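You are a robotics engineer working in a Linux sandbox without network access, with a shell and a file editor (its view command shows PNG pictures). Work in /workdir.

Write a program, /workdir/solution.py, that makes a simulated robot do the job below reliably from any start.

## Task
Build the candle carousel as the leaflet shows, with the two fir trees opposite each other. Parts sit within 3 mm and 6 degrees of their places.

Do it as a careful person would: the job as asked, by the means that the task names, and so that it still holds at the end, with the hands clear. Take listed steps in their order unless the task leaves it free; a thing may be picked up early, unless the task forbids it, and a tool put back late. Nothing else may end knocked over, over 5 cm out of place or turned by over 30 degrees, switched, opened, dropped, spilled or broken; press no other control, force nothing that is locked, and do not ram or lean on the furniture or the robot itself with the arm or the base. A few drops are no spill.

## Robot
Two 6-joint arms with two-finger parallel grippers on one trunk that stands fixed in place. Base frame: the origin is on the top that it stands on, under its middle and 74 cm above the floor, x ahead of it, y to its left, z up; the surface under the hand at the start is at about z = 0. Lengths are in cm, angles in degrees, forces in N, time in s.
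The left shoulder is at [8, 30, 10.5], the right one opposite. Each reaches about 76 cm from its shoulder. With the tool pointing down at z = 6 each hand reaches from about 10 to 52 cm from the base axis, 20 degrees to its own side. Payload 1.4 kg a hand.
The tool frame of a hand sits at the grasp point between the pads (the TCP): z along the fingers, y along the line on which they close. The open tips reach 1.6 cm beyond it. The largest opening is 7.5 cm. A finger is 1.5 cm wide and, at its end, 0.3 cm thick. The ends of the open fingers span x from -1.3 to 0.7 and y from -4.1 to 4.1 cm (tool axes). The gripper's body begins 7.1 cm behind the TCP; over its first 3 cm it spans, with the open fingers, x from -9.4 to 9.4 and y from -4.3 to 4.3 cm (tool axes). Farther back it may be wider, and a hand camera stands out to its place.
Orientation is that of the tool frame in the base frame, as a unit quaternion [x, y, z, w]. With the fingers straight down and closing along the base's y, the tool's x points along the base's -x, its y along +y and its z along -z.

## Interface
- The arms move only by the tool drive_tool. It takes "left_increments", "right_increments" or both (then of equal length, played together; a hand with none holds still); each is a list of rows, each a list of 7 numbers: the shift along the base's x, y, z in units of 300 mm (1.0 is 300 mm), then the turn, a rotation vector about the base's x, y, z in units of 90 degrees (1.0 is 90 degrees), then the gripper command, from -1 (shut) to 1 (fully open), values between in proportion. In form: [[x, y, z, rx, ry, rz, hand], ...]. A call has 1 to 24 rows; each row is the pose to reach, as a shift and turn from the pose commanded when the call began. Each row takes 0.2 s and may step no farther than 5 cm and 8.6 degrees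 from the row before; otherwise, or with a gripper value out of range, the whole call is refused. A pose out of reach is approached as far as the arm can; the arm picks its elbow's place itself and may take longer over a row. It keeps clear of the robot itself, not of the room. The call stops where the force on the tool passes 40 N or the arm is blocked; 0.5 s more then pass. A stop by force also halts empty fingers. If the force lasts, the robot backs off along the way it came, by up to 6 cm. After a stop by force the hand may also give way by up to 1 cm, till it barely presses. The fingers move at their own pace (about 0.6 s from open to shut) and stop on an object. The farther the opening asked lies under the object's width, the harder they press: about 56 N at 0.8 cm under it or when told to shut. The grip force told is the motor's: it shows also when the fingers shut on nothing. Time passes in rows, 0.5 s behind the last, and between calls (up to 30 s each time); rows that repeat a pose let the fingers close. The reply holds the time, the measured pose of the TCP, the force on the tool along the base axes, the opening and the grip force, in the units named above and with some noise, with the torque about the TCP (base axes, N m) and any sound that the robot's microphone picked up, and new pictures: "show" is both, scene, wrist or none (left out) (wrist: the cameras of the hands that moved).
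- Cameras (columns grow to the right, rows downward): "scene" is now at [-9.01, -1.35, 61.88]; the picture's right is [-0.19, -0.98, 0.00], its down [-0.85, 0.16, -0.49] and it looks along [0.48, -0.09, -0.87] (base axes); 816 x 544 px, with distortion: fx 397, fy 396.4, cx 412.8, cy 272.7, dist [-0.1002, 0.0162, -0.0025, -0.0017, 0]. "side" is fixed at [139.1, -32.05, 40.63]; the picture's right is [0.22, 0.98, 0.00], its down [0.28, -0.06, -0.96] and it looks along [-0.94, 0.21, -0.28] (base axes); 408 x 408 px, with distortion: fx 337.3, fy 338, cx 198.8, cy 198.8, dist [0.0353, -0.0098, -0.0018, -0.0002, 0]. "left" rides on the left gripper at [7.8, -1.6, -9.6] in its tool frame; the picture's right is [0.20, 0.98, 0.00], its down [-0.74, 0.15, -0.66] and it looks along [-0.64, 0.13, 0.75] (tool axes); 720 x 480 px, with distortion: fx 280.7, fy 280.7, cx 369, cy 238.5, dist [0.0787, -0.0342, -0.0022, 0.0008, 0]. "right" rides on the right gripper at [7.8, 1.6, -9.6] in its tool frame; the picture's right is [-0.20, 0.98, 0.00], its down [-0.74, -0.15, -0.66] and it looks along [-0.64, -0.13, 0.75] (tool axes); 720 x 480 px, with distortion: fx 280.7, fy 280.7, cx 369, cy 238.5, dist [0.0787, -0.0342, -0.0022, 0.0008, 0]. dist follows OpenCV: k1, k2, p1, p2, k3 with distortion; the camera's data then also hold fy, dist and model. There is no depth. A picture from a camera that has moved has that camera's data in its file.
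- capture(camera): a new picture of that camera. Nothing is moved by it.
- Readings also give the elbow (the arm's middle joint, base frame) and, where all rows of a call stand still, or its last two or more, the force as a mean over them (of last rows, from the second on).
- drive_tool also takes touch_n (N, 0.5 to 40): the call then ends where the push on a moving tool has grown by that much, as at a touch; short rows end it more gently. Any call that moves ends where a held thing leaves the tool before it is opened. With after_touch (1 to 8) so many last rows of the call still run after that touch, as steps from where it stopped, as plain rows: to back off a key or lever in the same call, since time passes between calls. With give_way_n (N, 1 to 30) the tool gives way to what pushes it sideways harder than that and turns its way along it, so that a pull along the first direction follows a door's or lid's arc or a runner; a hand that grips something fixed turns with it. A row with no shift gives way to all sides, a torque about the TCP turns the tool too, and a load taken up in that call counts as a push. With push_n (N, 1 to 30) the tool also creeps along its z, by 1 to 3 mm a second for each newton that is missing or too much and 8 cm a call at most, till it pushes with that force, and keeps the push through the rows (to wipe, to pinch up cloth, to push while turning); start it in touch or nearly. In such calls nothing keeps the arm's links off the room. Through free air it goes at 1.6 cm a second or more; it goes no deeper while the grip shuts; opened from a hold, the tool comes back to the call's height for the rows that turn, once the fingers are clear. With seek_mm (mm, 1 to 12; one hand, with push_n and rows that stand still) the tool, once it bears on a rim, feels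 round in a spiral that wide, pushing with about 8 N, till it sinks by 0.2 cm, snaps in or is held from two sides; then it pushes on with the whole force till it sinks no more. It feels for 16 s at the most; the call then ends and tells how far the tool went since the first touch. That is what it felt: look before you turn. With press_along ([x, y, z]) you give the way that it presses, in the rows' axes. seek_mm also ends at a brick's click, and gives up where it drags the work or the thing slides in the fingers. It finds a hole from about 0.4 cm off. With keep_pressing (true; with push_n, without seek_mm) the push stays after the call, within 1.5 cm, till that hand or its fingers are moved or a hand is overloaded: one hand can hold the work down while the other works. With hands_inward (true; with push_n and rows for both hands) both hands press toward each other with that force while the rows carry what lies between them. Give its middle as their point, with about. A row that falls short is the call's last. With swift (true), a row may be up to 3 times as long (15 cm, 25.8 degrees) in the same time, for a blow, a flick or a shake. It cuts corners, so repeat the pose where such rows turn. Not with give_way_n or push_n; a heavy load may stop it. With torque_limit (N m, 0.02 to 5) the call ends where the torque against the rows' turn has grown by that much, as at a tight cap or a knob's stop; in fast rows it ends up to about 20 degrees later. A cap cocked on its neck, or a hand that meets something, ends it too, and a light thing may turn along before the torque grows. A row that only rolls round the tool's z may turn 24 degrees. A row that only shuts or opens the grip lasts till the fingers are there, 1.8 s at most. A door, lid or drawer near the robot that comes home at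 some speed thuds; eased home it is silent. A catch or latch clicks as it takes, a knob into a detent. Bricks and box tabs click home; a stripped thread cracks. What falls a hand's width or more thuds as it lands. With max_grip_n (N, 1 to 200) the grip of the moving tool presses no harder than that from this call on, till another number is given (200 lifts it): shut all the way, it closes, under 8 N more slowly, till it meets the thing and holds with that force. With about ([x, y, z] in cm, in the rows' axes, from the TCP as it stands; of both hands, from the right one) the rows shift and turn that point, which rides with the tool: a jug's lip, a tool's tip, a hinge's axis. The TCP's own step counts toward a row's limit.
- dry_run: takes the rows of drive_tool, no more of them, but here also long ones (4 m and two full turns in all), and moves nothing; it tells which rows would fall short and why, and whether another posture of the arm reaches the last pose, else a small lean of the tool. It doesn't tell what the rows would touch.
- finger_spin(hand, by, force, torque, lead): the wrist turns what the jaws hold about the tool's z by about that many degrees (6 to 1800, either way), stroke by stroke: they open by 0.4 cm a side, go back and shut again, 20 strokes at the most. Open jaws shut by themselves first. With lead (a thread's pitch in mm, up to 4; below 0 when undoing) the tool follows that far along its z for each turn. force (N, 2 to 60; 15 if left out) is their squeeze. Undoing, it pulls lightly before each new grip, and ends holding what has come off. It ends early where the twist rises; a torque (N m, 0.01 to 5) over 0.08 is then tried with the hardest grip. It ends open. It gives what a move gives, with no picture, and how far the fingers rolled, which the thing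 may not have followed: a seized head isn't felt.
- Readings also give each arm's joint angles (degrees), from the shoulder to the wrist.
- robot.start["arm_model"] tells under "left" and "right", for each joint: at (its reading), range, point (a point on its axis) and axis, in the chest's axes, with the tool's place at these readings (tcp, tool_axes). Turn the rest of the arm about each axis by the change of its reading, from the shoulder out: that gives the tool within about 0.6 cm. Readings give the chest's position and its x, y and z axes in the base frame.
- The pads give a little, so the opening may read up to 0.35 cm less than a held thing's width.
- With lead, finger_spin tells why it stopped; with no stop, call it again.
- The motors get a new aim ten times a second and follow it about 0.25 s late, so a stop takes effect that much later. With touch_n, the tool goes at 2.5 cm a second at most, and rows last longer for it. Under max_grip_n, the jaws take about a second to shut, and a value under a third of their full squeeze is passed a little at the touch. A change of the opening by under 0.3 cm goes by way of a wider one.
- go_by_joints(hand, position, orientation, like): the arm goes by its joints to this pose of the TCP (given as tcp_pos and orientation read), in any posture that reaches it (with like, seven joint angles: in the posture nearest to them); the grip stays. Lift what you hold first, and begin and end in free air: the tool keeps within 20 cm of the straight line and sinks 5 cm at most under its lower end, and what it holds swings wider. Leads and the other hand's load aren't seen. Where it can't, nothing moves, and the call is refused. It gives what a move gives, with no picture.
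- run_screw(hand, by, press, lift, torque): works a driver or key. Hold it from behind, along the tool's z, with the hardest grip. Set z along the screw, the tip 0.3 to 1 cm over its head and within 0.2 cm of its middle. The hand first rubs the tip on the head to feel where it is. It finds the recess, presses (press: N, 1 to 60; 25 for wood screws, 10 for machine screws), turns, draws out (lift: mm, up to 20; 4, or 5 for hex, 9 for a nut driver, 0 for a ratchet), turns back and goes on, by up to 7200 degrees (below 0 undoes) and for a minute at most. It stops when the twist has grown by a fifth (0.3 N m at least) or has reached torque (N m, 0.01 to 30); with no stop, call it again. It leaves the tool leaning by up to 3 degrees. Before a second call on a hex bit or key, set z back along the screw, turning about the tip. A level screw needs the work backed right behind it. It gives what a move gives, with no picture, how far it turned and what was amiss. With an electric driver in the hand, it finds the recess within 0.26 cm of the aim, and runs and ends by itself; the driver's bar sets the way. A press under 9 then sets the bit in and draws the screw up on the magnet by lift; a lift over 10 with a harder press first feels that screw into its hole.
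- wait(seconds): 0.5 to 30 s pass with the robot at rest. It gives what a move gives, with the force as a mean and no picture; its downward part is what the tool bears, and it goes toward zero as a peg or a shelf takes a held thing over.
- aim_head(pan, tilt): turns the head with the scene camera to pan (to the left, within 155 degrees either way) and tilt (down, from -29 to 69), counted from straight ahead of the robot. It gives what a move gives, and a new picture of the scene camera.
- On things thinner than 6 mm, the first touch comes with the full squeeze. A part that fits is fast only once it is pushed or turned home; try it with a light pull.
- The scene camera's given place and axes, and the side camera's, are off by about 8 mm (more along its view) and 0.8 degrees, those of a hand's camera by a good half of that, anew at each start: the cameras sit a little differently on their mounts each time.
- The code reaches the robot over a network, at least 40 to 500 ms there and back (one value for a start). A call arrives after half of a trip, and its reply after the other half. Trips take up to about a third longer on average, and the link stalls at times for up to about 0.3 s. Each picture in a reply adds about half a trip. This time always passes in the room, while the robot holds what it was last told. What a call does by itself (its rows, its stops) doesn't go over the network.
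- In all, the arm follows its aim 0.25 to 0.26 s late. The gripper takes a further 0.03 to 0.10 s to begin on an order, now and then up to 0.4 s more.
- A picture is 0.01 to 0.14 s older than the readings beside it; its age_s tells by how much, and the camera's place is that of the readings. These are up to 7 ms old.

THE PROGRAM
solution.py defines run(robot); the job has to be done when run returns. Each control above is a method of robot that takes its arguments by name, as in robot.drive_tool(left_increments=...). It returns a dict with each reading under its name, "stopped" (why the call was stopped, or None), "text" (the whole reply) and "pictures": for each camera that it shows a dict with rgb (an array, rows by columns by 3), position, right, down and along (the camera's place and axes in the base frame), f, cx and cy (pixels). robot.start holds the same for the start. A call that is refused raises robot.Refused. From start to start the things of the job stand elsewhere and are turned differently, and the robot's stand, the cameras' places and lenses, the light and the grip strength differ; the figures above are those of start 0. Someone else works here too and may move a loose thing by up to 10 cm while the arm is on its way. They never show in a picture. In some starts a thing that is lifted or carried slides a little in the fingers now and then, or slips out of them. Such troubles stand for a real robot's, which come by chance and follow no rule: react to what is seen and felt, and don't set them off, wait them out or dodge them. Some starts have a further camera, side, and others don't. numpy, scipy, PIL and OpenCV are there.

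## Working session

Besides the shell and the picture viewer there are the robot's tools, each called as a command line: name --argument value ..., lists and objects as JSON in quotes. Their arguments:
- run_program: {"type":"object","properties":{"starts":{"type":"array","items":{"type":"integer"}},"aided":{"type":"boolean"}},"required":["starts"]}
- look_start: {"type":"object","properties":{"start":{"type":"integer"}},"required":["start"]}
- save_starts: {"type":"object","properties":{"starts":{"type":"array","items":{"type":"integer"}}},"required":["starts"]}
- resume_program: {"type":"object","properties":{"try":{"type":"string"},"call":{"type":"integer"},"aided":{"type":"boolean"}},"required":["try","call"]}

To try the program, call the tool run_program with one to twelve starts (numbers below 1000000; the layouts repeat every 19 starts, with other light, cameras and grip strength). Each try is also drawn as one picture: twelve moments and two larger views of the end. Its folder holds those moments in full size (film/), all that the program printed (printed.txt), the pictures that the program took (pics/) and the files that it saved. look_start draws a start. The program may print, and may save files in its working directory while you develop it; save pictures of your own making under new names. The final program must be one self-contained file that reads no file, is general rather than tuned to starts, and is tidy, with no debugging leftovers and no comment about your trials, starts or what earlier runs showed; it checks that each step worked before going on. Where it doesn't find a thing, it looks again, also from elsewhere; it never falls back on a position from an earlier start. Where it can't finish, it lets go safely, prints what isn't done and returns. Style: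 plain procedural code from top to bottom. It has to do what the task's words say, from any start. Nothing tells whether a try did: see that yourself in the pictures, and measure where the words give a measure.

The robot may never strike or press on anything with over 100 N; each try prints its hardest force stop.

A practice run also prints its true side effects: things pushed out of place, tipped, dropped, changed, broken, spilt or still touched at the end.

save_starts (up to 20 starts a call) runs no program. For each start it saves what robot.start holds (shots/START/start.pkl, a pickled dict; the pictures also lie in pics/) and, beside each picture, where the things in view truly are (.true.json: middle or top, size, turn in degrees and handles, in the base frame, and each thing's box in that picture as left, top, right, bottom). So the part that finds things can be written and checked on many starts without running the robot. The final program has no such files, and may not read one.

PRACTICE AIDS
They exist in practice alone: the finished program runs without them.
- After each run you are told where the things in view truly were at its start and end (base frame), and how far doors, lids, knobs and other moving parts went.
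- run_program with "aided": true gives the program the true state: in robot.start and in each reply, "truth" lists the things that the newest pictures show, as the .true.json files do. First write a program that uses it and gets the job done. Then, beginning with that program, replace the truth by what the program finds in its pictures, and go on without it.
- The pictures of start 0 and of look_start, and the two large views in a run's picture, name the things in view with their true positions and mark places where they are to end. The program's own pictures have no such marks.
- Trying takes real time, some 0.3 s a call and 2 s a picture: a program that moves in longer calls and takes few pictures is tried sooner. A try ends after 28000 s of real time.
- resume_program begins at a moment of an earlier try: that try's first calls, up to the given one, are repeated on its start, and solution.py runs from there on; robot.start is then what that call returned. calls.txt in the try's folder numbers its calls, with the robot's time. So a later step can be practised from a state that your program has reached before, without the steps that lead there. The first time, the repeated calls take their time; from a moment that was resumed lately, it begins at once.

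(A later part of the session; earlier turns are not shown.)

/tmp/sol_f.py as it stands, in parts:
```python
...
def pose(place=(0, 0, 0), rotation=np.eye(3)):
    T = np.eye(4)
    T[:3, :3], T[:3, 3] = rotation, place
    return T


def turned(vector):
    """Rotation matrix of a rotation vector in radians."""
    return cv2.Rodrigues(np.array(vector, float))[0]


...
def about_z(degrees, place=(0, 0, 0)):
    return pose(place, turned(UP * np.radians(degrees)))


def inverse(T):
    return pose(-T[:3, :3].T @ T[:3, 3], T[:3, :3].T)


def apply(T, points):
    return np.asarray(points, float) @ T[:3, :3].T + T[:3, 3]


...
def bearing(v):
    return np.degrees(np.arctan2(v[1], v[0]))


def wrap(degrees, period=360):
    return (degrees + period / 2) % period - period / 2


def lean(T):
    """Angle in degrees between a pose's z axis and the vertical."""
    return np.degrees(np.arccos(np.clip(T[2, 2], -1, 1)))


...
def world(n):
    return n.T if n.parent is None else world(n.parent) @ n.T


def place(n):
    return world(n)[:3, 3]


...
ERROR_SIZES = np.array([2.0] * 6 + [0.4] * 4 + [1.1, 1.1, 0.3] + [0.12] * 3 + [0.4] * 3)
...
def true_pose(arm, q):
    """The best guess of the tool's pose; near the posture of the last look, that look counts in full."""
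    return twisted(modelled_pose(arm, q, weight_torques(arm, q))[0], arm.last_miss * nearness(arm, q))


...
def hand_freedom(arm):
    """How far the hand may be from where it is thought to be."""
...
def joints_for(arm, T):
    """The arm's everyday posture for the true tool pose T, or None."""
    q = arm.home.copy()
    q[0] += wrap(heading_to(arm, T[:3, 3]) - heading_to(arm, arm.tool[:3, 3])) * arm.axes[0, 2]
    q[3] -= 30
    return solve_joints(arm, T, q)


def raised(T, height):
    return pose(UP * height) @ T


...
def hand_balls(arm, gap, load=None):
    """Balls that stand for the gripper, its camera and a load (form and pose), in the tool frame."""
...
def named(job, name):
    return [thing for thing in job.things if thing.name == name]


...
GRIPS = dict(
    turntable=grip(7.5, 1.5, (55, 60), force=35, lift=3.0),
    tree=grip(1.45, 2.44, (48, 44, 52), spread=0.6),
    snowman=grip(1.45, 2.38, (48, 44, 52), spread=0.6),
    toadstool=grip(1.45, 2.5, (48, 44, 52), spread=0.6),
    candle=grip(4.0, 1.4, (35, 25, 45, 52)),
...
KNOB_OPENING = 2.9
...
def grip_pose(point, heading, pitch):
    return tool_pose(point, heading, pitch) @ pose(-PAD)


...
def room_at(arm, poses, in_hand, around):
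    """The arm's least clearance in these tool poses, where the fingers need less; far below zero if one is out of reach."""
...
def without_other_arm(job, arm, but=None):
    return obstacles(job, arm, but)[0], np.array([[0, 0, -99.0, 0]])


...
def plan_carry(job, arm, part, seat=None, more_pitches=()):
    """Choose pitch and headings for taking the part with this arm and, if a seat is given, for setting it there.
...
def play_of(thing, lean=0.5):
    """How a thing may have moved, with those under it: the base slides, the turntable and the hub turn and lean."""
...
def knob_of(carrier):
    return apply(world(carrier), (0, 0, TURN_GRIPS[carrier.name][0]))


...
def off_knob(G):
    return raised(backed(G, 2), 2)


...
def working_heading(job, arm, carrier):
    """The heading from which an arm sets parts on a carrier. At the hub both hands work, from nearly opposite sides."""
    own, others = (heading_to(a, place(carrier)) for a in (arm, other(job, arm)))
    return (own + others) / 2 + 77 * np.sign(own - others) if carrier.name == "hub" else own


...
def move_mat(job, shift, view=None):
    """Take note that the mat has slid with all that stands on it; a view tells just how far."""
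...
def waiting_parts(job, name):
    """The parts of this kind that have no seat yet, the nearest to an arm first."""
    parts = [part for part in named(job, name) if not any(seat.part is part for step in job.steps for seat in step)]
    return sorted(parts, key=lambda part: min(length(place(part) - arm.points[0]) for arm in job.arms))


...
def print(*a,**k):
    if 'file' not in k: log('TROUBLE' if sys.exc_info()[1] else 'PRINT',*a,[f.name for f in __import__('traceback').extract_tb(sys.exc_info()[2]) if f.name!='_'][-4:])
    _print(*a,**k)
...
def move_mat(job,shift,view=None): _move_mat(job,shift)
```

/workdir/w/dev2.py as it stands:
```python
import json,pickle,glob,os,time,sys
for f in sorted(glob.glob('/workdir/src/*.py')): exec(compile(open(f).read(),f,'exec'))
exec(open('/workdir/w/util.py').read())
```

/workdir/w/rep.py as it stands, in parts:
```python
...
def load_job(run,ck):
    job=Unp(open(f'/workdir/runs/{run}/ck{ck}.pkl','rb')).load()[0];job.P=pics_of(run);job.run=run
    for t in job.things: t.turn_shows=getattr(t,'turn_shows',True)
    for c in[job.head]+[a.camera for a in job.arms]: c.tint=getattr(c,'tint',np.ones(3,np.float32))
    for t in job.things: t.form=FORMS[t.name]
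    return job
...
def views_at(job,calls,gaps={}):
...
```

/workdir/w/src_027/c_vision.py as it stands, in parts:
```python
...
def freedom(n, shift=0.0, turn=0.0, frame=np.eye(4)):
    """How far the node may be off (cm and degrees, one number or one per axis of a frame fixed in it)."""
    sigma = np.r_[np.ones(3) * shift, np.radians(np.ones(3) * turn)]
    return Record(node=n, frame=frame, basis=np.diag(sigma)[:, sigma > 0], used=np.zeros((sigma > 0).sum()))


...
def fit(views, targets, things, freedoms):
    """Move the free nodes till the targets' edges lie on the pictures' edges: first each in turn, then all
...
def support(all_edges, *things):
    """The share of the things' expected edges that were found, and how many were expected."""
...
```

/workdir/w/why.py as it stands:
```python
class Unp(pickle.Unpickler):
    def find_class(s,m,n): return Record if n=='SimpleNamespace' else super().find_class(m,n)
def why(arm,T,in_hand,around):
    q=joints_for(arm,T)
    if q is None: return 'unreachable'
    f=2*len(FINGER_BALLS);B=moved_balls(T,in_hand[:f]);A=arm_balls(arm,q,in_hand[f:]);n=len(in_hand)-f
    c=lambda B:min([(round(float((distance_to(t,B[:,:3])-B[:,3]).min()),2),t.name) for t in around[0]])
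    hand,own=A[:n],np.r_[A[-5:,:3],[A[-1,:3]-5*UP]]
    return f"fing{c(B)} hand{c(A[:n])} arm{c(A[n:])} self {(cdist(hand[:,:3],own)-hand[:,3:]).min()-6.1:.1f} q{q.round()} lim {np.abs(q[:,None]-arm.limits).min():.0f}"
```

View /workdir/w/a.png

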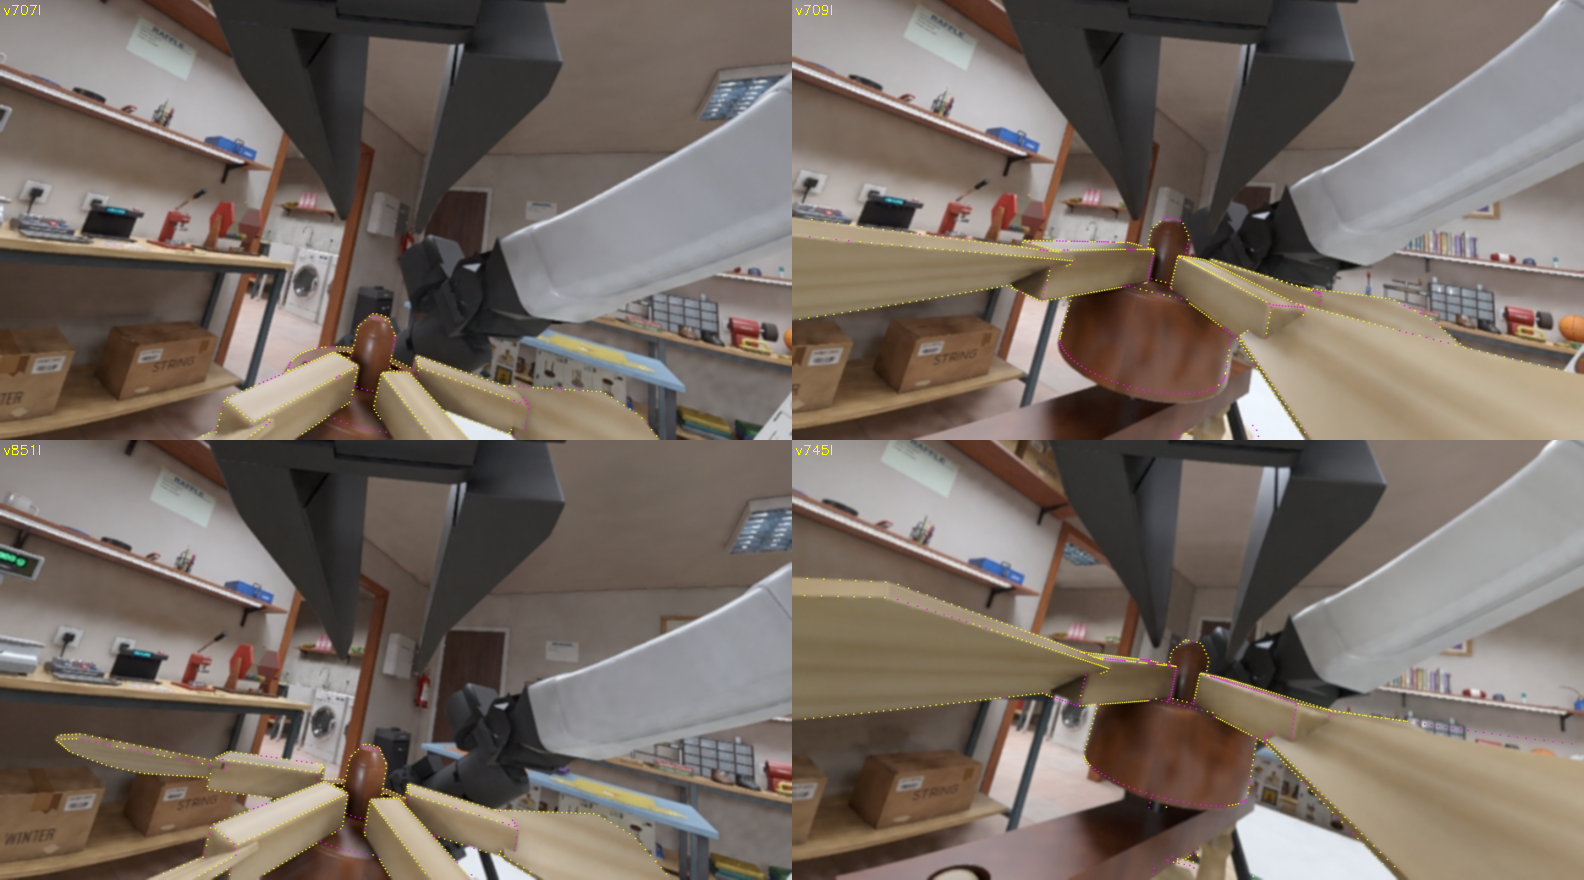

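```bash
cd /workdir; export OMP_NUM_THREADS=1; sed -n 112,143p src/c_vision.py; cat > /tmp/q5.py <<'E'
exec(open('/workdir/w/rep.py').read())
np.set_printoptions(precision=2,suppress=True)
import sys,copy
CASES=(('027_start308',691,713,(-.8,-.5)),('027_start203',728,748,(-.8,-.4)),('027_start203',775,796,(-.6,-.1)),('027_start308',836,858,(-.5,0)),('027_start315',690,716,(-1,-.4)),('027_start315',776,796,(-.4,.4)),('027_start308',1099,1121,(-.1,.6)),('027_start315',817,841,(-.2,1)),('027_start203',596,615,(-.3,-.6)),('027_start308',571,590,(.1,-.2)))
def frees(hub,a,b,yaw=3):
    tt=hub.parent
    return play_of(tt.parent)+[freedom(tt,0.02,(a,a,3),pose((0,0,1))),freedom(hub,0.02,(b,b,yaw),pose((0,0,1.5)))]
def look2(job,call,mode):
    V,A=views_at(job,[call],dict(left=2.9));hub=named(job,'hub')[0]
    hands=[hand_freedom(a) for a in A];seated=[t for t in job.things if t.parent is hub]
    targets=[t for t in job.things if t.name not in('pillar','crossbar')]
    if 'r' in mode:
        for seat in job.steps[-1]:
            if seat.part: seat.part.T=seat.T@pose((0.86,0,.93))@pose(rotation=turned([0,np.radians(3.5),0]))@pose((-0.86,0,-.93))
    if 'h' in mode:
        E=fit(V,[t for t in targets if t not in seated],job.things,hands+frees(hub,2,2.5,0))
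    else:
        E=fit(V,targets,job.things,hands+frees(hub,2,2.5)+[freedom(v,0.07*('s' in mode),1.5,pose((0,0,.5))) for v in seated])
    return E,A[0]
for run,ck,c,tr in CASES[int(sys.argv[1])::2]:
    out=[]
    for mode in ('h','hr','r','rs'):
        job=load_job(run,ck);hub=named(job,'hub')[0];base=named(job,'base')[0]
        cs=[k for k in range(c-10,c) if k in job.P and job.P[k].endswith('left.png')][-2:]
        r=[]
        for k in cs:
            E,arm=look2(job,k,mode);hm=place(arm.hand)-true_pose(arm,arm.q)[:3,3]
            r+=[(apply(world(hub),(0,0,2.45))-place(base))[:2]-tr]
        out.append(f"{r[1]} h{hm[:2]} t{lean(world(hub)):.1f} s{support(E,hub)[0]:.2f}")
    print(run[-3:],cs[1],' | '.join(out),flush=True)
E
(python3 /tmp/q5.py 0 > /tmp/o0 2>&1 &  python3 /tmp/q5.py 1 > /tmp/o1 2>&1; wait); cat /tmp/o0 /tmp/o1
```

```text
def expected_edges(view, targets, things, spacing=4.0):
    """The edges of the targets that the view should show, with the material on either side."""
    eye, rows, things = place(view.camera), [], things + view.hiders
    for index, thing in enumerate(targets):
        T, form = world(thing), thing.form
        e = apply(inverse(T), eye)
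        distance = max(length(e - np.clip(e, form.low, form.high)) + 3, getattr(form, "coarse", 0))
        p, t, n = outline(form, e, spacing * distance / view.focal[0])
        rows.append(np.c_[apply(T, p), t @ T[:3, :3].T, n @ T[:3, :3].T, p, np.full(len(p), index)])
    rows = np.vstack(rows)
    current = np.array([thing not in view.outdated for thing in targets])[rows[:, 12].astype(int)]
    rows = rows[current & in_picture(view, project(view, rows[:, :3]))]
    lifted = rows[:, :3] + 0.02 * rows[:, 6:9] - eye
    rays, far = unit(lifted), length(lifted) - 0.1
    rows = rows[(cast(things, eye, rays)[0] > far) & ~behind_balls(view.balls, eye, rays, far)]
    sight = rows[:, :3] - eye
    across = np.cross(unit(sight), rows[:, 3:6])
    aside = unit(across) * 1.5 / view.focal[0]
    (far0, stuff0, normal0, _), (far1, stuff1, normal1, _) = (
        cast(things, eye, unit(unit(sight) + side * aside)) for side in (-1, 1))
    apart = np.abs(np.minimum(far0, 1e3) - np.minimum(far1, 1e3)) > 0.8
    weight = np.where(stuff0 != stuff1, 1.0, 0.5 * (apart | ((normal0 * normal1).sum(1) < 0.6)))
    keep = (weight > 0) & (length(across) > 0.3) & (stuff0 + stuff1 > 0)
    rows, across = rows[keep], unit(across[keep])
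    pixels = project(view, rows[:, :3])
    along = unit(project(view, rows[:, :3] + 0.01 * rows[:, 3:6]) - pixels)
    normal = np.c_[-along[:, 1], along[:, 0]]
    normal *= np.sign(((project(view, rows[:, :3] + 0.01 * across) - pixels) * normal).sum(1))[:, None]
    return Record(view=view, targets=targets, local=rows[:, 9:12], owner=rows[:, 12].astype(int), pixels=pixels,
                  normal=normal, weight=weight[keep], sides=(stuff0[keep], stuff1[keep]))


308 709 [0.23 0.5 ] h[ 0.04 -0.04] t4.8 s0.65 | [0.25 0.5 ] h[ 0.06 -0.04] t4.8 s0.65 | [0.37 0.5 ] h[ 0.08 -0.04] t3.8 s0.47 | [0.31 0.47] h[ 0.05 -0.06] t4.6 s0.63
203 793 [0.16 0.54] h[-0.02  0.09] t3.8 s0.65 | [0.06 0.48] h[-0.09  0.03] t3.4 s0.64 | [0.22 0.47] h[0.04 0.02] t2.5 s0.57 | [0.23 0.49] h[0.07 0.04] t3.6 s0.63
315 711 [0.14 0.11] h[-0.1  -0.08] t5.5 s0.65 | [0.17 0.1 ] h[-0.07 -0.09] t5.6 s0.64 | [0.23 0.11] h[-0.03 -0.09] t4.1 s0.56 | [0.21 0.09] h[-0.05 -0.09] t5.3 s0.61
308 1117 [0.11 0.61] h[-0.02 -0.03] t3.7 s0.65 | [0.12 0.61] h[-0.02 -0.04] t3.7 s0.66 | [0.19 0.62] h[ 0.02 -0.04] t3.7 s0.59 | [0.19 0.58] h[ 0.01 -0.05] t3.6 s0.63
203 611 [0.05 0.11] h[-0.05 -0.07] t3.6 s0.62 | [0.05 0.12] h[-0.05 -0.06] t3.7 s0.62 | [0.02 0.06] h[-0.07 -0.12] t3.3 s0.62 | [0.05 0.12] h[-0.05 -0.06] t3.7 s0.62
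203 745 [ 0.01 -0.16] h[-0.02 -0.17] t3.1 s0.30 | [0.17 0.16] h[-0.05 -0.17] t5.3 s0.59 | [0.23 0.15] h[ 0.02 -0.18] t3.8 s0.54 | [0.22 0.14] h[ 0.01 -0.18] t5.1 s0.60
308 854 [0.23 0.62] h[ 0.04 -0.06] t3.9 s0.65 | [0.13 0.67] h[-0.03 -0.02] t3.4 s0.67 | [0.29 0.65] h[ 0.1  -0.03] t3.4 s0.60 | [0.32 0.64] h[ 0.08 -0.03] t3.8 s0.64
315 793 [0.3  0.45] h[0.05 0.06] t3.9 s0.67 | [0.29 0.45] h[0.04 0.06] t3.8 s0.68 | [0.19 0.49] h[0.   0.07] t3.2 s0.60 | [0.33 0.44] h[0.06 0.05] t3.9 s0.65
315 836 [0.17 0.11] h[-0.1  -0.19] t4.7 s0.68 | [0.19 0.28] h[-0.07 -0.04] t4.4 s0.68 | [0.27 0.38] h[0.05 0.04] t4.4 s0.63 | [0.27 0.08] h[-0.   -0.21] t4.7 s0.65
308 585 [0.04 0.17] h[-0.16 -0.31] t2.0 s0.65 | [0.14 0.52] h[-0.04 -0.01] t2.5 s0.64 | [0.07 0.41] h[-0.1  -0.12] t2.1 s0.64 | [0.18 0.59] h[-0.01  0.05] t2.6 s0.65
```

```bash
cd /workdir; export OMP_NUM_THREADS=1; awk -F'[][]' '$2>=560 && $2<=600' runs/027_start1/log.txt | grep -v '^\[[0-9]*\] look ' | cut -c1-170 | head -20; cat > /tmp/q6.py <<'E'
exec(open('/workdir/w/rep.py').read())
np.set_printoptions(precision=1,suppress=True)
for run,ck in(('027_start1',569),('027_start308',531),('027_start308',691)):
  job=load_job(run,ck);hub=named(job,'hub')[0];L,R=job.arms
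  print(run,place(hub),working_heading(job,L,hub),L.errors[:6]*2,L.errors[10:13]*ERROR_SIZES[10:13])
  for pitch in (63,57,51):
    row=[]
    for h in range(-115,10,10):
        G=grip_pose(knob_of(hub),h,pitch);r=[room_at(L,[T],hand_balls(L,KNOB_OPENING),without_other_arm(job,L,hub)) for T in (G,raised(off_knob(G),1.5))]
        row.append(f'{h}:{r[0]:.1f}/{r[1]:.1f}')
    print(pitch,*row)
  print([joints_for(L,raised(off_knob(grip_pose(knob_of(hub),h,63)),1.5)) for h in(-100,-86,-50,-20)])
E
python3 /tmp/q6.py
```

```text
[560] press b0.08 z1.78 a0.1 > 0.95  > b0.06 z0.95 a0.3 [1.3, 1.2, 2.3]
[561] press b0.06 z0.95 a0.3 > 0.3  > b0.09 z0.24 a0.3 [1.9, 1.3, 1.1]
[562] press b0.09 z0.24 a0.3 > -0.41  > b0.14 z-0.01 a0.4 [1.5, 1.6, 1.9]
[564]   look_at turnt[-0.  0.  0.]0.3 s0.58/108 hub[-0. -0.  0.]0.2 s0.66/332
[569]   sits turnt[-0.    0.   -0.01]0.5 s0.60/56 hub[-0.11  0.13 -0.01]1.5 s0.66/364
[569] SITS hub b0.02 z-0.05 a0.2 <[41.0, -10.0, 21.1] 115 t0 [18.6, 23.5]> t 891.4 real 2874
[569] CHECKPOINT
[569] PLAN vane [ 54.8 -22.5] right pitch 48 turn 0 at 1.6 put 0 room 0.71 seat [ 39.  -11.5]
[571] check [(np.float64(0.58), 266, 'base'), (np.float64(0.66), 41, 'vane')]
[572]   look_at vane[ 0.12 -0.08  0.  ]1.4 s0.62/86
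[574]   look_at vane[-0.11 -0.    0.  ]0.4 s0.57/178
[577]   take_hold vane[-0.05  0.08  0.  ]0.6 s0.56/190
[578] shut right 1.06 42.6
[580]   look_at_load vane[-0.11  0.03 -0.08]0.8 s0.59/174
[580] lifted b0.04 z1.92 a0.8
[580] TROUBLE Trying again: out of the left arm's reach ['carry_out', 'set_in', 'hold_hub', 'travel']
[581] pitches (np.float64(30.0), np.float64(49.5)) upright at 47.3
[584] check [(np.float64(0.61), 266, 'base'), (np.float64(0.64), 18, 'vane')]
[586]   look_at_load vane[ 0.02  0.01 -0.01]0.1 s0.60/238
[591]   look_at_seat vane[-0.02 -0.01  0.01]0.2 s0.57/206
027_start1 [40.3 -9.6 18.6] -86.18315965992662 [ 0.7 -0.2 -0.1 -2.6  1.6 -2.3] [-2.   0.2  0.1]
63 -115:-9.0/-9.0 -105:-9.0/-9.0 -95:3.0/0.8 -85:3.0/3.0 -75:3.0/3.0 -65:3.0/3.0 -55:3.0/3.0 -45:3.0/3.0 -35:3.0/3.0 -25:3.0/3.0 -15:3.0/3.0 -5:3.0/2.9 5:2.3/-9.0
57 -115:-9.0/-9.0 -105:-9.0/-9.0 -95:1.5/-9.0 -85:3.0/1.4 -75:3.0/3.0 -65:3.0/3.0 -55:3.0/3.0 -45:3.0/3.0 -35:3.0/3.0 -25:3.0/3.0 -15:3.0/2.7 -5:2.9/-9.0 5:-9.0/-9.0
51 -115:-9.0/-9.0 -105:-9.0/-9.0 -95:-9.0/-9.0 -85:1.6/-9.0 -75:3.0/-9.0 -65:3.0/2.1 -55:3.0/2.7 -45:3.0/2.8 -35:3.0/2.5 -25:3.0/1.3 -15:2.6/-9.0 -5:-9.0/-9.0 5:-9.0/-9.0
[None, array([ 34.2,  27.8,  51.5,  52.3,  44.4, -27.2]), array([46. , 12.4, 76.1, 31. , 85.2,  0.9]), array([ 56.8,  19.5,  65.2,  40.4, 121.1,  21.8])]
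027_start308 [41.3 -9.7 18.7] -86.27795423595983 [-0.3  0.  -1.3  2.6 -1.1 -0.3] [ 1.2  0.4 -0.3]
63 -115:-9.0/-9.0 -105:1.8/-9.0 -95:3.0/2.8 -85:3.0/3.0 -75:3.0/3.0 -65:3.0/3.0 -55:3.0/3.0 -45:3.0/3.0 -35:3.0/3.0 -25:3.0/3.0 -15:3.0/3.0 -5:3.0/3.0 5:2.5/-9.0
57 -115:-9.0/-9.0 -105:-9.0/-9.0 -95:3.0/-9.0 -85:3.0/2.8 -75:3.0/3.0 -65:3.0/3.0 -55:3.0/3.0 -45:3.0/3.0 -35:3.0/3.0 -25:3.0/3.0 -15:3.0/3.0 -5:3.0/-9.0 5:-9.0/-9.0
51 -115:-9.0/-9.0 -105:-9.0/-9.0 -95:-9.0/-9.0 -85:3.0/-9.0 -75:3.0/1.5 -65:3.0/3.0 -55:3.0/3.0 -45:3.0/3.0 -35:3.0/3.0 -25:3.0/1.9 -15:3.0/-9.0 -5:-9.0/-9.0 5:-9.0/-9.0
[None, array([ 37.2,  23. ,  57.8,  43.8,  48.8, -27.4]), array([49.5,  9.7, 78.1, 25.6, 90.4,  0.1]), array([ 60.6,  17.7,  66.3,  36.3, 126.2,  21.5])]
027_start308 [36.3 -4.4 18.6] -81.20546084885308 [-0.3  0.  -1.1  2.5 -1.1 -0.3] [ 1.2  0.4 -0.3]
63 -115:0.6/-9.0 -105:0.5/1.5 -95:0.4/3.0 -85:0.4/3.0 -75:0.4/3.0 -65:0.5/3.0 -55:0.8/3.0 -45:0.6/3.0 -35:0.4/3.0 -25:0.4/3.0 -15:0.5/3.0 -5:0.7/3.0 5:0.7/1.6
57 -115:-9.0/-9.0 -105:0.6/0.4 -95:0.4/2.4 -85:0.3/3.0 -75:0.3/3.0 -65:0.5/3.0 -55:0.8/3.0 -45:0.7/3.0 -35:0.5/3.0 -25:0.4/3.0 -15:0.5/3.0 -5:0.7/2.5 5:0.7/0.4
51 -115:-9.0/-9.0 -105:0.7/-9.0 -95:0.5/1.2 -85:0.3/2.5 -75:0.4/3.0 -65:0.5/3.0 -55:0.7/3.0 -45:0.7/3.0 -35:0.5/3.0 -25:0.4/3.0 -15:0.5/2.6 -5:0.6/1.3 5:0.7/-9.0
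[array([ 32.1,  17.5,  62.1,  61.2,  35.3, -48.3]), array([ 35. ,   5.1,  80.5,  40.3,  47.1, -29.2]), array([50.2, -6.6, 95.2, 24.9, 91. ,  0.3]), array([ 63.6,   1.2,  85.6,  34.7, 128.7,  23.6])]
```

```bash
cd /workdir; export OMP_NUM_THREADS=1; cat > /tmp/q7.py <<'E'
exec(open('/workdir/w/rep.py').read())
import sys
np.set_printoptions(precision=1,suppress=True)
GRIPS['vane'].pitches=(48,52)
for run,ck in(('027_start1',569),('027_start308',531),('027_start203',555),('027_start315',514))[int(sys.argv[1])::2]:
  job=load_job(run,ck);L,R=job.arms;job.failed=[]
  V=waiting_parts(job,'vane');mat=job.things[0];home=mat.T
  if abs(wrap(bearing(home[:,0])-135))>90: home=home@about_z(180)
  print(run,[place(v)[:2] for v in V],'leaflet',place(job.fixtures[1])[:2]-place(mat)[:2]+[43.1,-7.75],round(bearing(job.fixtures[1].T[:,0])))
  V=sorted(V,key=lambda v:(round(apply(inverse(home),place(v))[1]/8),-apply(inverse(home),place(v))[0]))
  if place(V[0])[0]>place(V[3])[0]: V=V[3:]+V[:3]
  for k in(2,4,5):
    job2=list(job.things);job.things=[t for t in job2 if t not in V[:k]]
    rows=[]
    for aside in(-1.5,0,1.5,3):
        row=[]
        for along in(0,2,3,4,5,6,7):
            s=home[:3,:3]@[along,aside,0];move_mat(job,s);row.append(plan_carry(job,R,V[k]).room);move_mat(job,-s)
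        rows.append(f'{aside}:'+str(np.array(row)))
    print(' v',k+1,*rows,flush=True);job.things=job2
E
(python3 /tmp/q7.py 0 > /tmp/o0 2>&1 &  python3 /tmp/q7.py 1 > /tmp/o1 2>&1; wait); cat /tmp/o0 /tmp/o1 | tr -s ' '
```

```text
027_start1 [array([ 54.8, -22.5]), array([ 59.7, -27.5]), array([ 64.6, -32.4]), array([ 65.1, -12.3]), array([ 70. , -17.3]), array([ 74.9, -22.2])] leaflet [ 50. -43.2] 41
 v 3 -1.5:[-2.2 -0.9 -0.3 0.1 0.3 0.3 0.6] 0:[-2. -0.8 -0.4 -0.2 -0.2 0.1 0.7] 1.5:[-1.9 -0.9 -0.7 -0.6 -0.3 0.1 0.8] 3:[-1.9 -1.2 -1.1 -0.8 -0.4 -0.4 0.3]
 v 5 -1.5:[-9. 0.1 0.2 0.7 0.7 0.7 0.7] 0:[0.1 0.7 0.7 0.7 0.7 0.7 0.7] 1.5:[0.4 0.7 0.7 0.7 0.7 0.7 0.7] 3:[0.6 0.7 0.7 0.7 0.7 0.7 0.7]
 v 6 -1.5:[-9. -9. -9. -9. -9. -9. -9.] 0:[-9. -9. -9. -9. -9. -9. 0.1] 1.5:[-9. -9. -9. -9. -0.2 0.1 0.4] 3:[-9. -9. -9. -0.4 0.1 0.2 0.6]
027_start203 [array([ 54.8, -22.8]), array([ 59.7, -27.7]), array([ 64.7, -32.6]), array([ 65. , -12.5]), array([ 69.9, -17.4]), array([ 74.9, -22.3])] leaflet [ 49.4 -43.6] 38
 v 3 -1.5:[-2. -1.5 -1.1 -0.5 0. 0.4 0.7] 0:[-2.3 -1.6 -1. -0.4 -0. 0. 0.7] 1.5:[-2.5 -1.5 -0.9 -0.5 -0.2 0. 0.8] 3:[-2.7 -1.5 -1. -0.7 -0.7 -0.2 0.7]
 v 5 -1.5:[-9. 0.1 0.7 0.7 0.7 0.7 0.7] 0:[0.1 0.7 0.7 0.7 0.7 0.7 0.7] 1.5:[0.7 0.7 0.7 0.7 0.7 0.7 0.7] 3:[0.7 0.7 0.7 0.7 0.7 0.7 0.7]
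 v 6 -1.5:[-9. -9. -9. -9. -9. -9. -9.] 0:[-9. -9. -9. -9. -9. 0.1 0.1] 1.5:[-9. -9. -9. -9. 0.1 0.1 0.7] 3:[-9. -9. -0.6 0.1 0.2 0.7 0.7]
027_start308 [array([ 55.7, -22.8]), array([ 60.6, -27.7]), array([ 65.5, -32.7]), array([ 66. , -12.6]), array([ 70.9, -17.5]), array([ 75.8, -22.5])] leaflet [ 48.5 -44.3] 43
 v 3 -1.5:[-0. 0.8 0.8 0.8 0.8 0.8 0.8] 0:[0.1 0.7 0.7 0.8 0.8 0.8 0.8] 1.5:[0. 0.5 0.7 0.8 0.8 0.8 0.8] 3:[-0.1 0.2 0.6 0.8 0.8 0.8 0.8]
 v 5 -1.5:[0.1 0.7 0.7 0.7 0.7 0.7 0.7] 0:[0.7 0.7 0.7 0.7 0.7 0.7 0.7] 1.5:[0.7 0.7 0.7 0.7 0.7 0.7 0.7] 3:[0.7 0.7 0.7 0.7 0.7 0.7 0.7]
 v 6 -1.5:[-9. -9. -9. -9. -9. -9. 0.1] 0:[-9. -9. -9. -9. 0.1 0.1 0.7] 1.5:[-9. -9. -9. 0.1 0.1 0.7 0.7] 3:[-9. -9. 0.1 0.2 0.7 0.7 0.7]
027_start315 [array([ 55.2, -21.6]), array([ 60.1, -26.5]), array([ 65.1, -31.5]), array([ 65.5, -11.4]), array([ 70.4, -16.3]), array([ 75.3, -21.3])] leaflet [ 49.3 -45.8] 41
 v 3 -1.5:[-0.3 0.6 0.8 0.8 0.8 0.8 0.8] 0:[-0.3 0.7 0.8 0.8 0.8 0.8 0.8] 1.5:[-0.5 0.8 0.8 0.8 0.8 0.8 0.8] 3:[-0.4 0.7 0.7 0.8 0.8 0.8 0.8]
 v 5 -1.5:[-9. 0.1 0.1 0.7 0.7 0.7 0.7] 0:[0.1 0.7 0.7 0.7 0.7 0.7 0.7] 1.5:[0.6 0.7 0.7 0.7 0.7 0.7 0.7] 3:[0.7 0.7 0.7 0.7 0.7 0.7 0.7]
 v 6 -1.5:[-9. -9. -9. -9. -9. -9. -9.] 0:[-9. -9. -9. -9. -9. -9. 0.1] 1.5:[-9. -9. -9. -9. 0.1 0.1 0.7] 3:[-9. -9. -9. 0.1 0.1 0.7 0.7]
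```

```bash
cd /workdir; grep -h 'DRAG\|follow drag\|shut right [34]' runs/027_start308/log.txt | cut -c1-130 | head -32; grep -n 'ring' src/b_parts.py | cut -c1-200
```

```text
[615] DRAG rack right [ 60.6  -27.75   0.7 ] <[41.0, -9.9, 2.8] 135 t0 [0.7, 4.8]>
[619] shut right 4.1 35.0
[620] follow drag [ 1.83 -3.   -0.76 -3.06 -2.8  -1.89] [12.0, -8.3, -6.4]
[622] follow drag [ 1.6  -3.44 -0.71 -3.44 -2.34 -2.75] [10.9, -8.9, -6.7]
[624] follow drag [ 1.09 -3.78 -0.67 -4.06 -1.26 -3.78] [3.7, -10.3, -6.3]
[627] DRAGGED short [ 0.18  0.4  -0.  ] <[36.2, -4.5, 2.8] 132 t0 [0.7, 4.8]>
[630] DRAG rack right [ 54.78 -23.28   0.7 ] <[36.2, -4.5, 2.8] 132 t0 [0.7, 4.8]>
[634] shut right 4.08 35.2
[635] follow drag [-0.11 -0.96 -0.71 -0.48  1.   -0.31] [-3.4, -5.5, -2.8]
[637] follow drag [-0.22 -1.76 -0.7  -1.41  1.78 -0.83] [-8.7, -11.7, -5.0]
[639] follow drag [-0.25 -2.46 -0.62 -2.52  2.25 -1.33] [9.0, -4.0, -0.5]
[641] follow drag [-0.33 -3.14 -0.66 -3.25  2.52 -1.69] [-2.8, -11.5, -4.5]
[643] follow drag [-0.39 -3.69 -0.61 -4.54  2.68 -2.19] [8.3, -5.9, -1.0]
[645] follow drag [-0.7  -4.16 -0.66 -5.07  3.14 -2.5 ] [-4.5, -12.5, -2.6]
[647] follow drag [-0.87 -4.58 -0.63 -6.05  3.71 -2.94] [-4.4, -13.8, -3.5]
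[650] DRAGGED short [ 0.1   0.47 -0.  ] <[36.2, -4.4, 2.8] 132 t0 [0.7, 4.8]>
[1169] DRAG rack right [ 54.84 -23.35   0.7 ] <[36.2, -4.4, 2.8] 132 t0 [0.7, 4.8]>
[1174] shut right 4.09 39.3
[1175] follow drag [-3.93  4.15 -0.75  5.64  8.18  3.04] [-13.8, 8.1, 3.9]
[1177] follow drag [-4.24  4.56 -0.78  6.46  8.8   2.67] [-14.7, 8.0, 5.0]
[1180] DRAGGED short [ 4.44 -4.82 -0.  ] <[36.2, -4.4, 2.8] 132 t0 [0.7, 4.8]>
[1183] DRAG rack right [ 54.85 -23.26   0.7 ] <[36.2, -4.4, 2.8] 132 t0 [0.7, 4.8]>
[1187] shut right 4.09 35.2
[1188] follow drag [-3.9   4.25 -0.72  5.77  7.97  2.23] [-19.8, 7.7, 1.8]
[1190] follow drag [-4.2   4.59 -0.74  6.4   8.46  2.24] [-10.6, 11.5, 7.4]
[1193] DRAGGED short [ 4.41 -4.89 -0.  ] <[36.2, -4.5, 2.8] 132 t0 [0.7, 4.8]>
[1196] DRAG rack right [ 54.83 -23.26   0.7 ] <[36.2, -4.5, 2.8] 132 t0 [0.7, 4.8]>
[1200] shut right 4.09 35.3
[1201] follow drag [-3.92  4.26 -0.72  5.85  7.76  2.13] [-15.5, 9.6, 4.8]
[1203] follow drag [-4.18  4.6  -0.73  6.47  8.38  1.98] [-12.7, 11.4, 5.7]
[1206] DRAGGED short [ 4.43 -4.89 -0.  ] <[36.2, -4.5, 2.8] 132 t0 [0.7, 4.8]>
[1209] DRAG rack right [ 54.84 -23.28   0.7 ] <[36.2, -4.5, 2.8] 132 t0 [0.7, 4.8]>
5:def circle(radius, bearings):
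6:    return [(radius * np.cos(a), radius * np.sin(a)) for a in np.radians(bearings)]
60:    candle_ring=shape(lathe(OAK, [(1.29, 0), (1.29, 1.15), (0.81, 1.15), (0.81, 0.01)])),
61:    pillar_ring=shape(lathe(OAK, [(1.29, 0), (1.29, 1.35), (0.6, 1.35)])),
84:       (group(("candle_ring", 0), ("candle", 0)), 4), (group(("pillar_ring", 0), ("pillar", (0, 0, 0.17))), 2),
```

```bash
cd /workdir; grep -l 'left the tool\|slipped' runs/0*/log.txt; grep -B6 -A8 'left the tool' runs/027_start1/log.txt | grep -v '^\[[0-9]*\] look ' | cut -c1-230 | head -14; grep -h 'TROUBLE' runs/02[1-7]*/log.txt | sed 's/^\[[0-9]*\] //' | cut -c1-90 | sort | uniq -c | sort -rn | head -20
```

```text
runs/022_start18/log.txt
runs/027_start1/log.txt
[519]   look_at_load hub[-0.01  0.02 -0.04]0.1 s0.64/232
[520] follow lift_free [-0.06  0.12 -0.45  0.45  0.37  0.13] [14.0, -7.9, 1.3]
[521]   look_at_load hub[-0.   -0.    0.01]0.1 s0.66/234
[521] lifted b0.41 z1.80 a1.6
[521] pitches (np.float64(46.0), np.float64(70.0)) upright at 52.4
[522] STOPPED drive_tool stopped in row 8 (left hand): the held thing left the tool; the commanded pose is now the measured one ['stopped in row 8 (left hand): the held thing left the tool; the commanded pose is now the measured o
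[522] TROUBLE Trying again: the left arm was stopped: stopped in row 8 (left hand): the held thing left the tool; the commanded pose is now the measured one ['fill_a_seat', 'carry_out', 'set_in', 'travel']
[525] FIND AGAIN hub ['scene'] False [51.9 -7.6 18.7] [51.9 -7.6 18.7] <[59.0, -7.4, 3.2] 145 t0 [0.7, 5.6]>
[528] FIND AGAIN hub ['scene'] True [51.9 -7.6 18.7] [58.2 -7.1  0.7] <[59.0, -7.4, 3.2] 145 t0 [0.7, 5.6]>
[528] PLAN hub [58.2 -7.1] right pitch 45 turn 36 at 0.0 put 31 room 1.5 seat [40.3 -9.4]
[530] check [(np.float64(0.51), 43, 'vane'), (np.float64(0.59), 263, 'base')]
[531]   look_at hub[0.04 0.07 0.  ]8.9 s0.68/134
[533]   look_at hub[0.08 0.05 0.  ]0.1 s0.68/241
      8 TROUBLE Trying again: out of the left arm's reach ['carry_out', 'set_in', 'hold_hub', 'tra
      6 TROUBLE no room to carry the vane
      5 TROUBLE no room to carry the crossbar
      5 TROUBLE Trying again: no room to carry the vane ['fill_a_seat', '<lambda>', 'next_plan']
      4 TROUBLE the fingers did not close on the hub
      4 TROUBLE out of the left arm's reach
      4 TROUBLE Trying again: the mat is not back in its place ['finish', 'put_mat_back']
      3 TROUBLE the vane does not sit right
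      3 TROUBLE Not cleared up: the mat is not back in its place ['give_up', 'put_mat_back']
      2 TROUBLE the hub does not go in
      2 TROUBLE out of the right arm's reach
      2 TROUBLE Not set in:  ['run', 'finish', 'put_mat_back']
      2 TROUBLE Not finished: the mat is not back in its place ['run', 'finish', 'put_mat_back']
      2 TROUBLE Not finished: no vane could be set in ['run', 'build', '<lambda>', 'fill_a_seat']
      2    if DEV.troubles>2: log('TROUBLE',sys.exc_info()[1]);raise KeyError('enough')
      1 TROUBLE the vane does not go in
      1 TROUBLE the right arm was stopped: stopped in row 19 (right hand): the force on the tool p
      1 TROUBLE the left arm was stopped: stopped in row 5 (left hand): the force on the tool pass
      1 TROUBLE the crossbar does not go in
      1 TROUBLE Trying again: the vane does not go in ['fill_a_seat', 'carry_out', 'set_in']
```

```bash
cd /workdir; grep -B5 -A4 'left the tool' runs/022_start18/log.txt | grep -v '^\[[0-9]*\] look ' | cut -c1-200 | head -12; awk -F'[][]' '$2>=505 && $2<=519' runs/027_start1/log.txt | grep -v '^\[[0-9]*\] look ' | cut -c1-150; sed -n 518,524p runs/027_start1/calls.txt
```

```text
[1218] SITS vane b0.05 z0.07 a3.3  t 1344.9 real 3700
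[1218] CHECKPOINT
[1223]   turn_carrier turnt[0.01 0.01 0.01]0.4 s0.43/84 hub[ 0.01  0.01 -0.01]0.3 s0.66/252
[1227] STOPPED drive_tool stopped in row 3 (right hand): the held thing left the tool; the commanded pose is now the measured one ['stopped in row 3 (right hand): the held thing left the tool; the com
[1227] shut right 0.0 0.1
[1227] TROUBLE the fingers did not close on the hub
[1227] CRASH (c)[:,0]);t=truth_of(c.name);g(job,c,a);log('TURNED',c.name,round(a),round(wrap(bearing(world(c)[:,0])-y)),t,truth_of(c.name))
[1227]                                                ~^^^^^^^^^
[508]   sits base[-0.01 -0.03  0.  ]0.0 s0.00/0 cross[-0.05 -0.01 -0.21]1.4 s0.60/478
[508] SITS crossbar b0.06 z-0.01 a0.3 <[41.1, -9.9, 16.6] 135 t0 [16.0, 17.2]> t 811.3 real 2617
[508] CHECKPOINT
[508] PLAN hub [58.3 -7.1] left pitch 52 turn -12 at 0.0 put -49 room 1.56 seat [40.3 -9.4]
[510] check [(np.float64(0.65), 180, 'base')]
[511]   look_at hub[-0.02 -0.    0.  ]0.0 s0.65/97
[513]   look_at hub[ 0.13 -0.13  0.  ]0.2 s0.66/226
[516]   take_hold hub[-0.05  0.15  0.  ]0.6 s0.65/249
[517] shut left 1.48 30.9
[519]   look_at_load hub[-0.01  0.02 -0.04]0.1 s0.64/232
518 825.4 s drive_tool
519 825.5 s capture
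520 827.8 s drive_tool
521 828.0 s capture
522 831.2 s drive_tool
523 832.6 s drive_tool
524 834.2 s drive_tool
```

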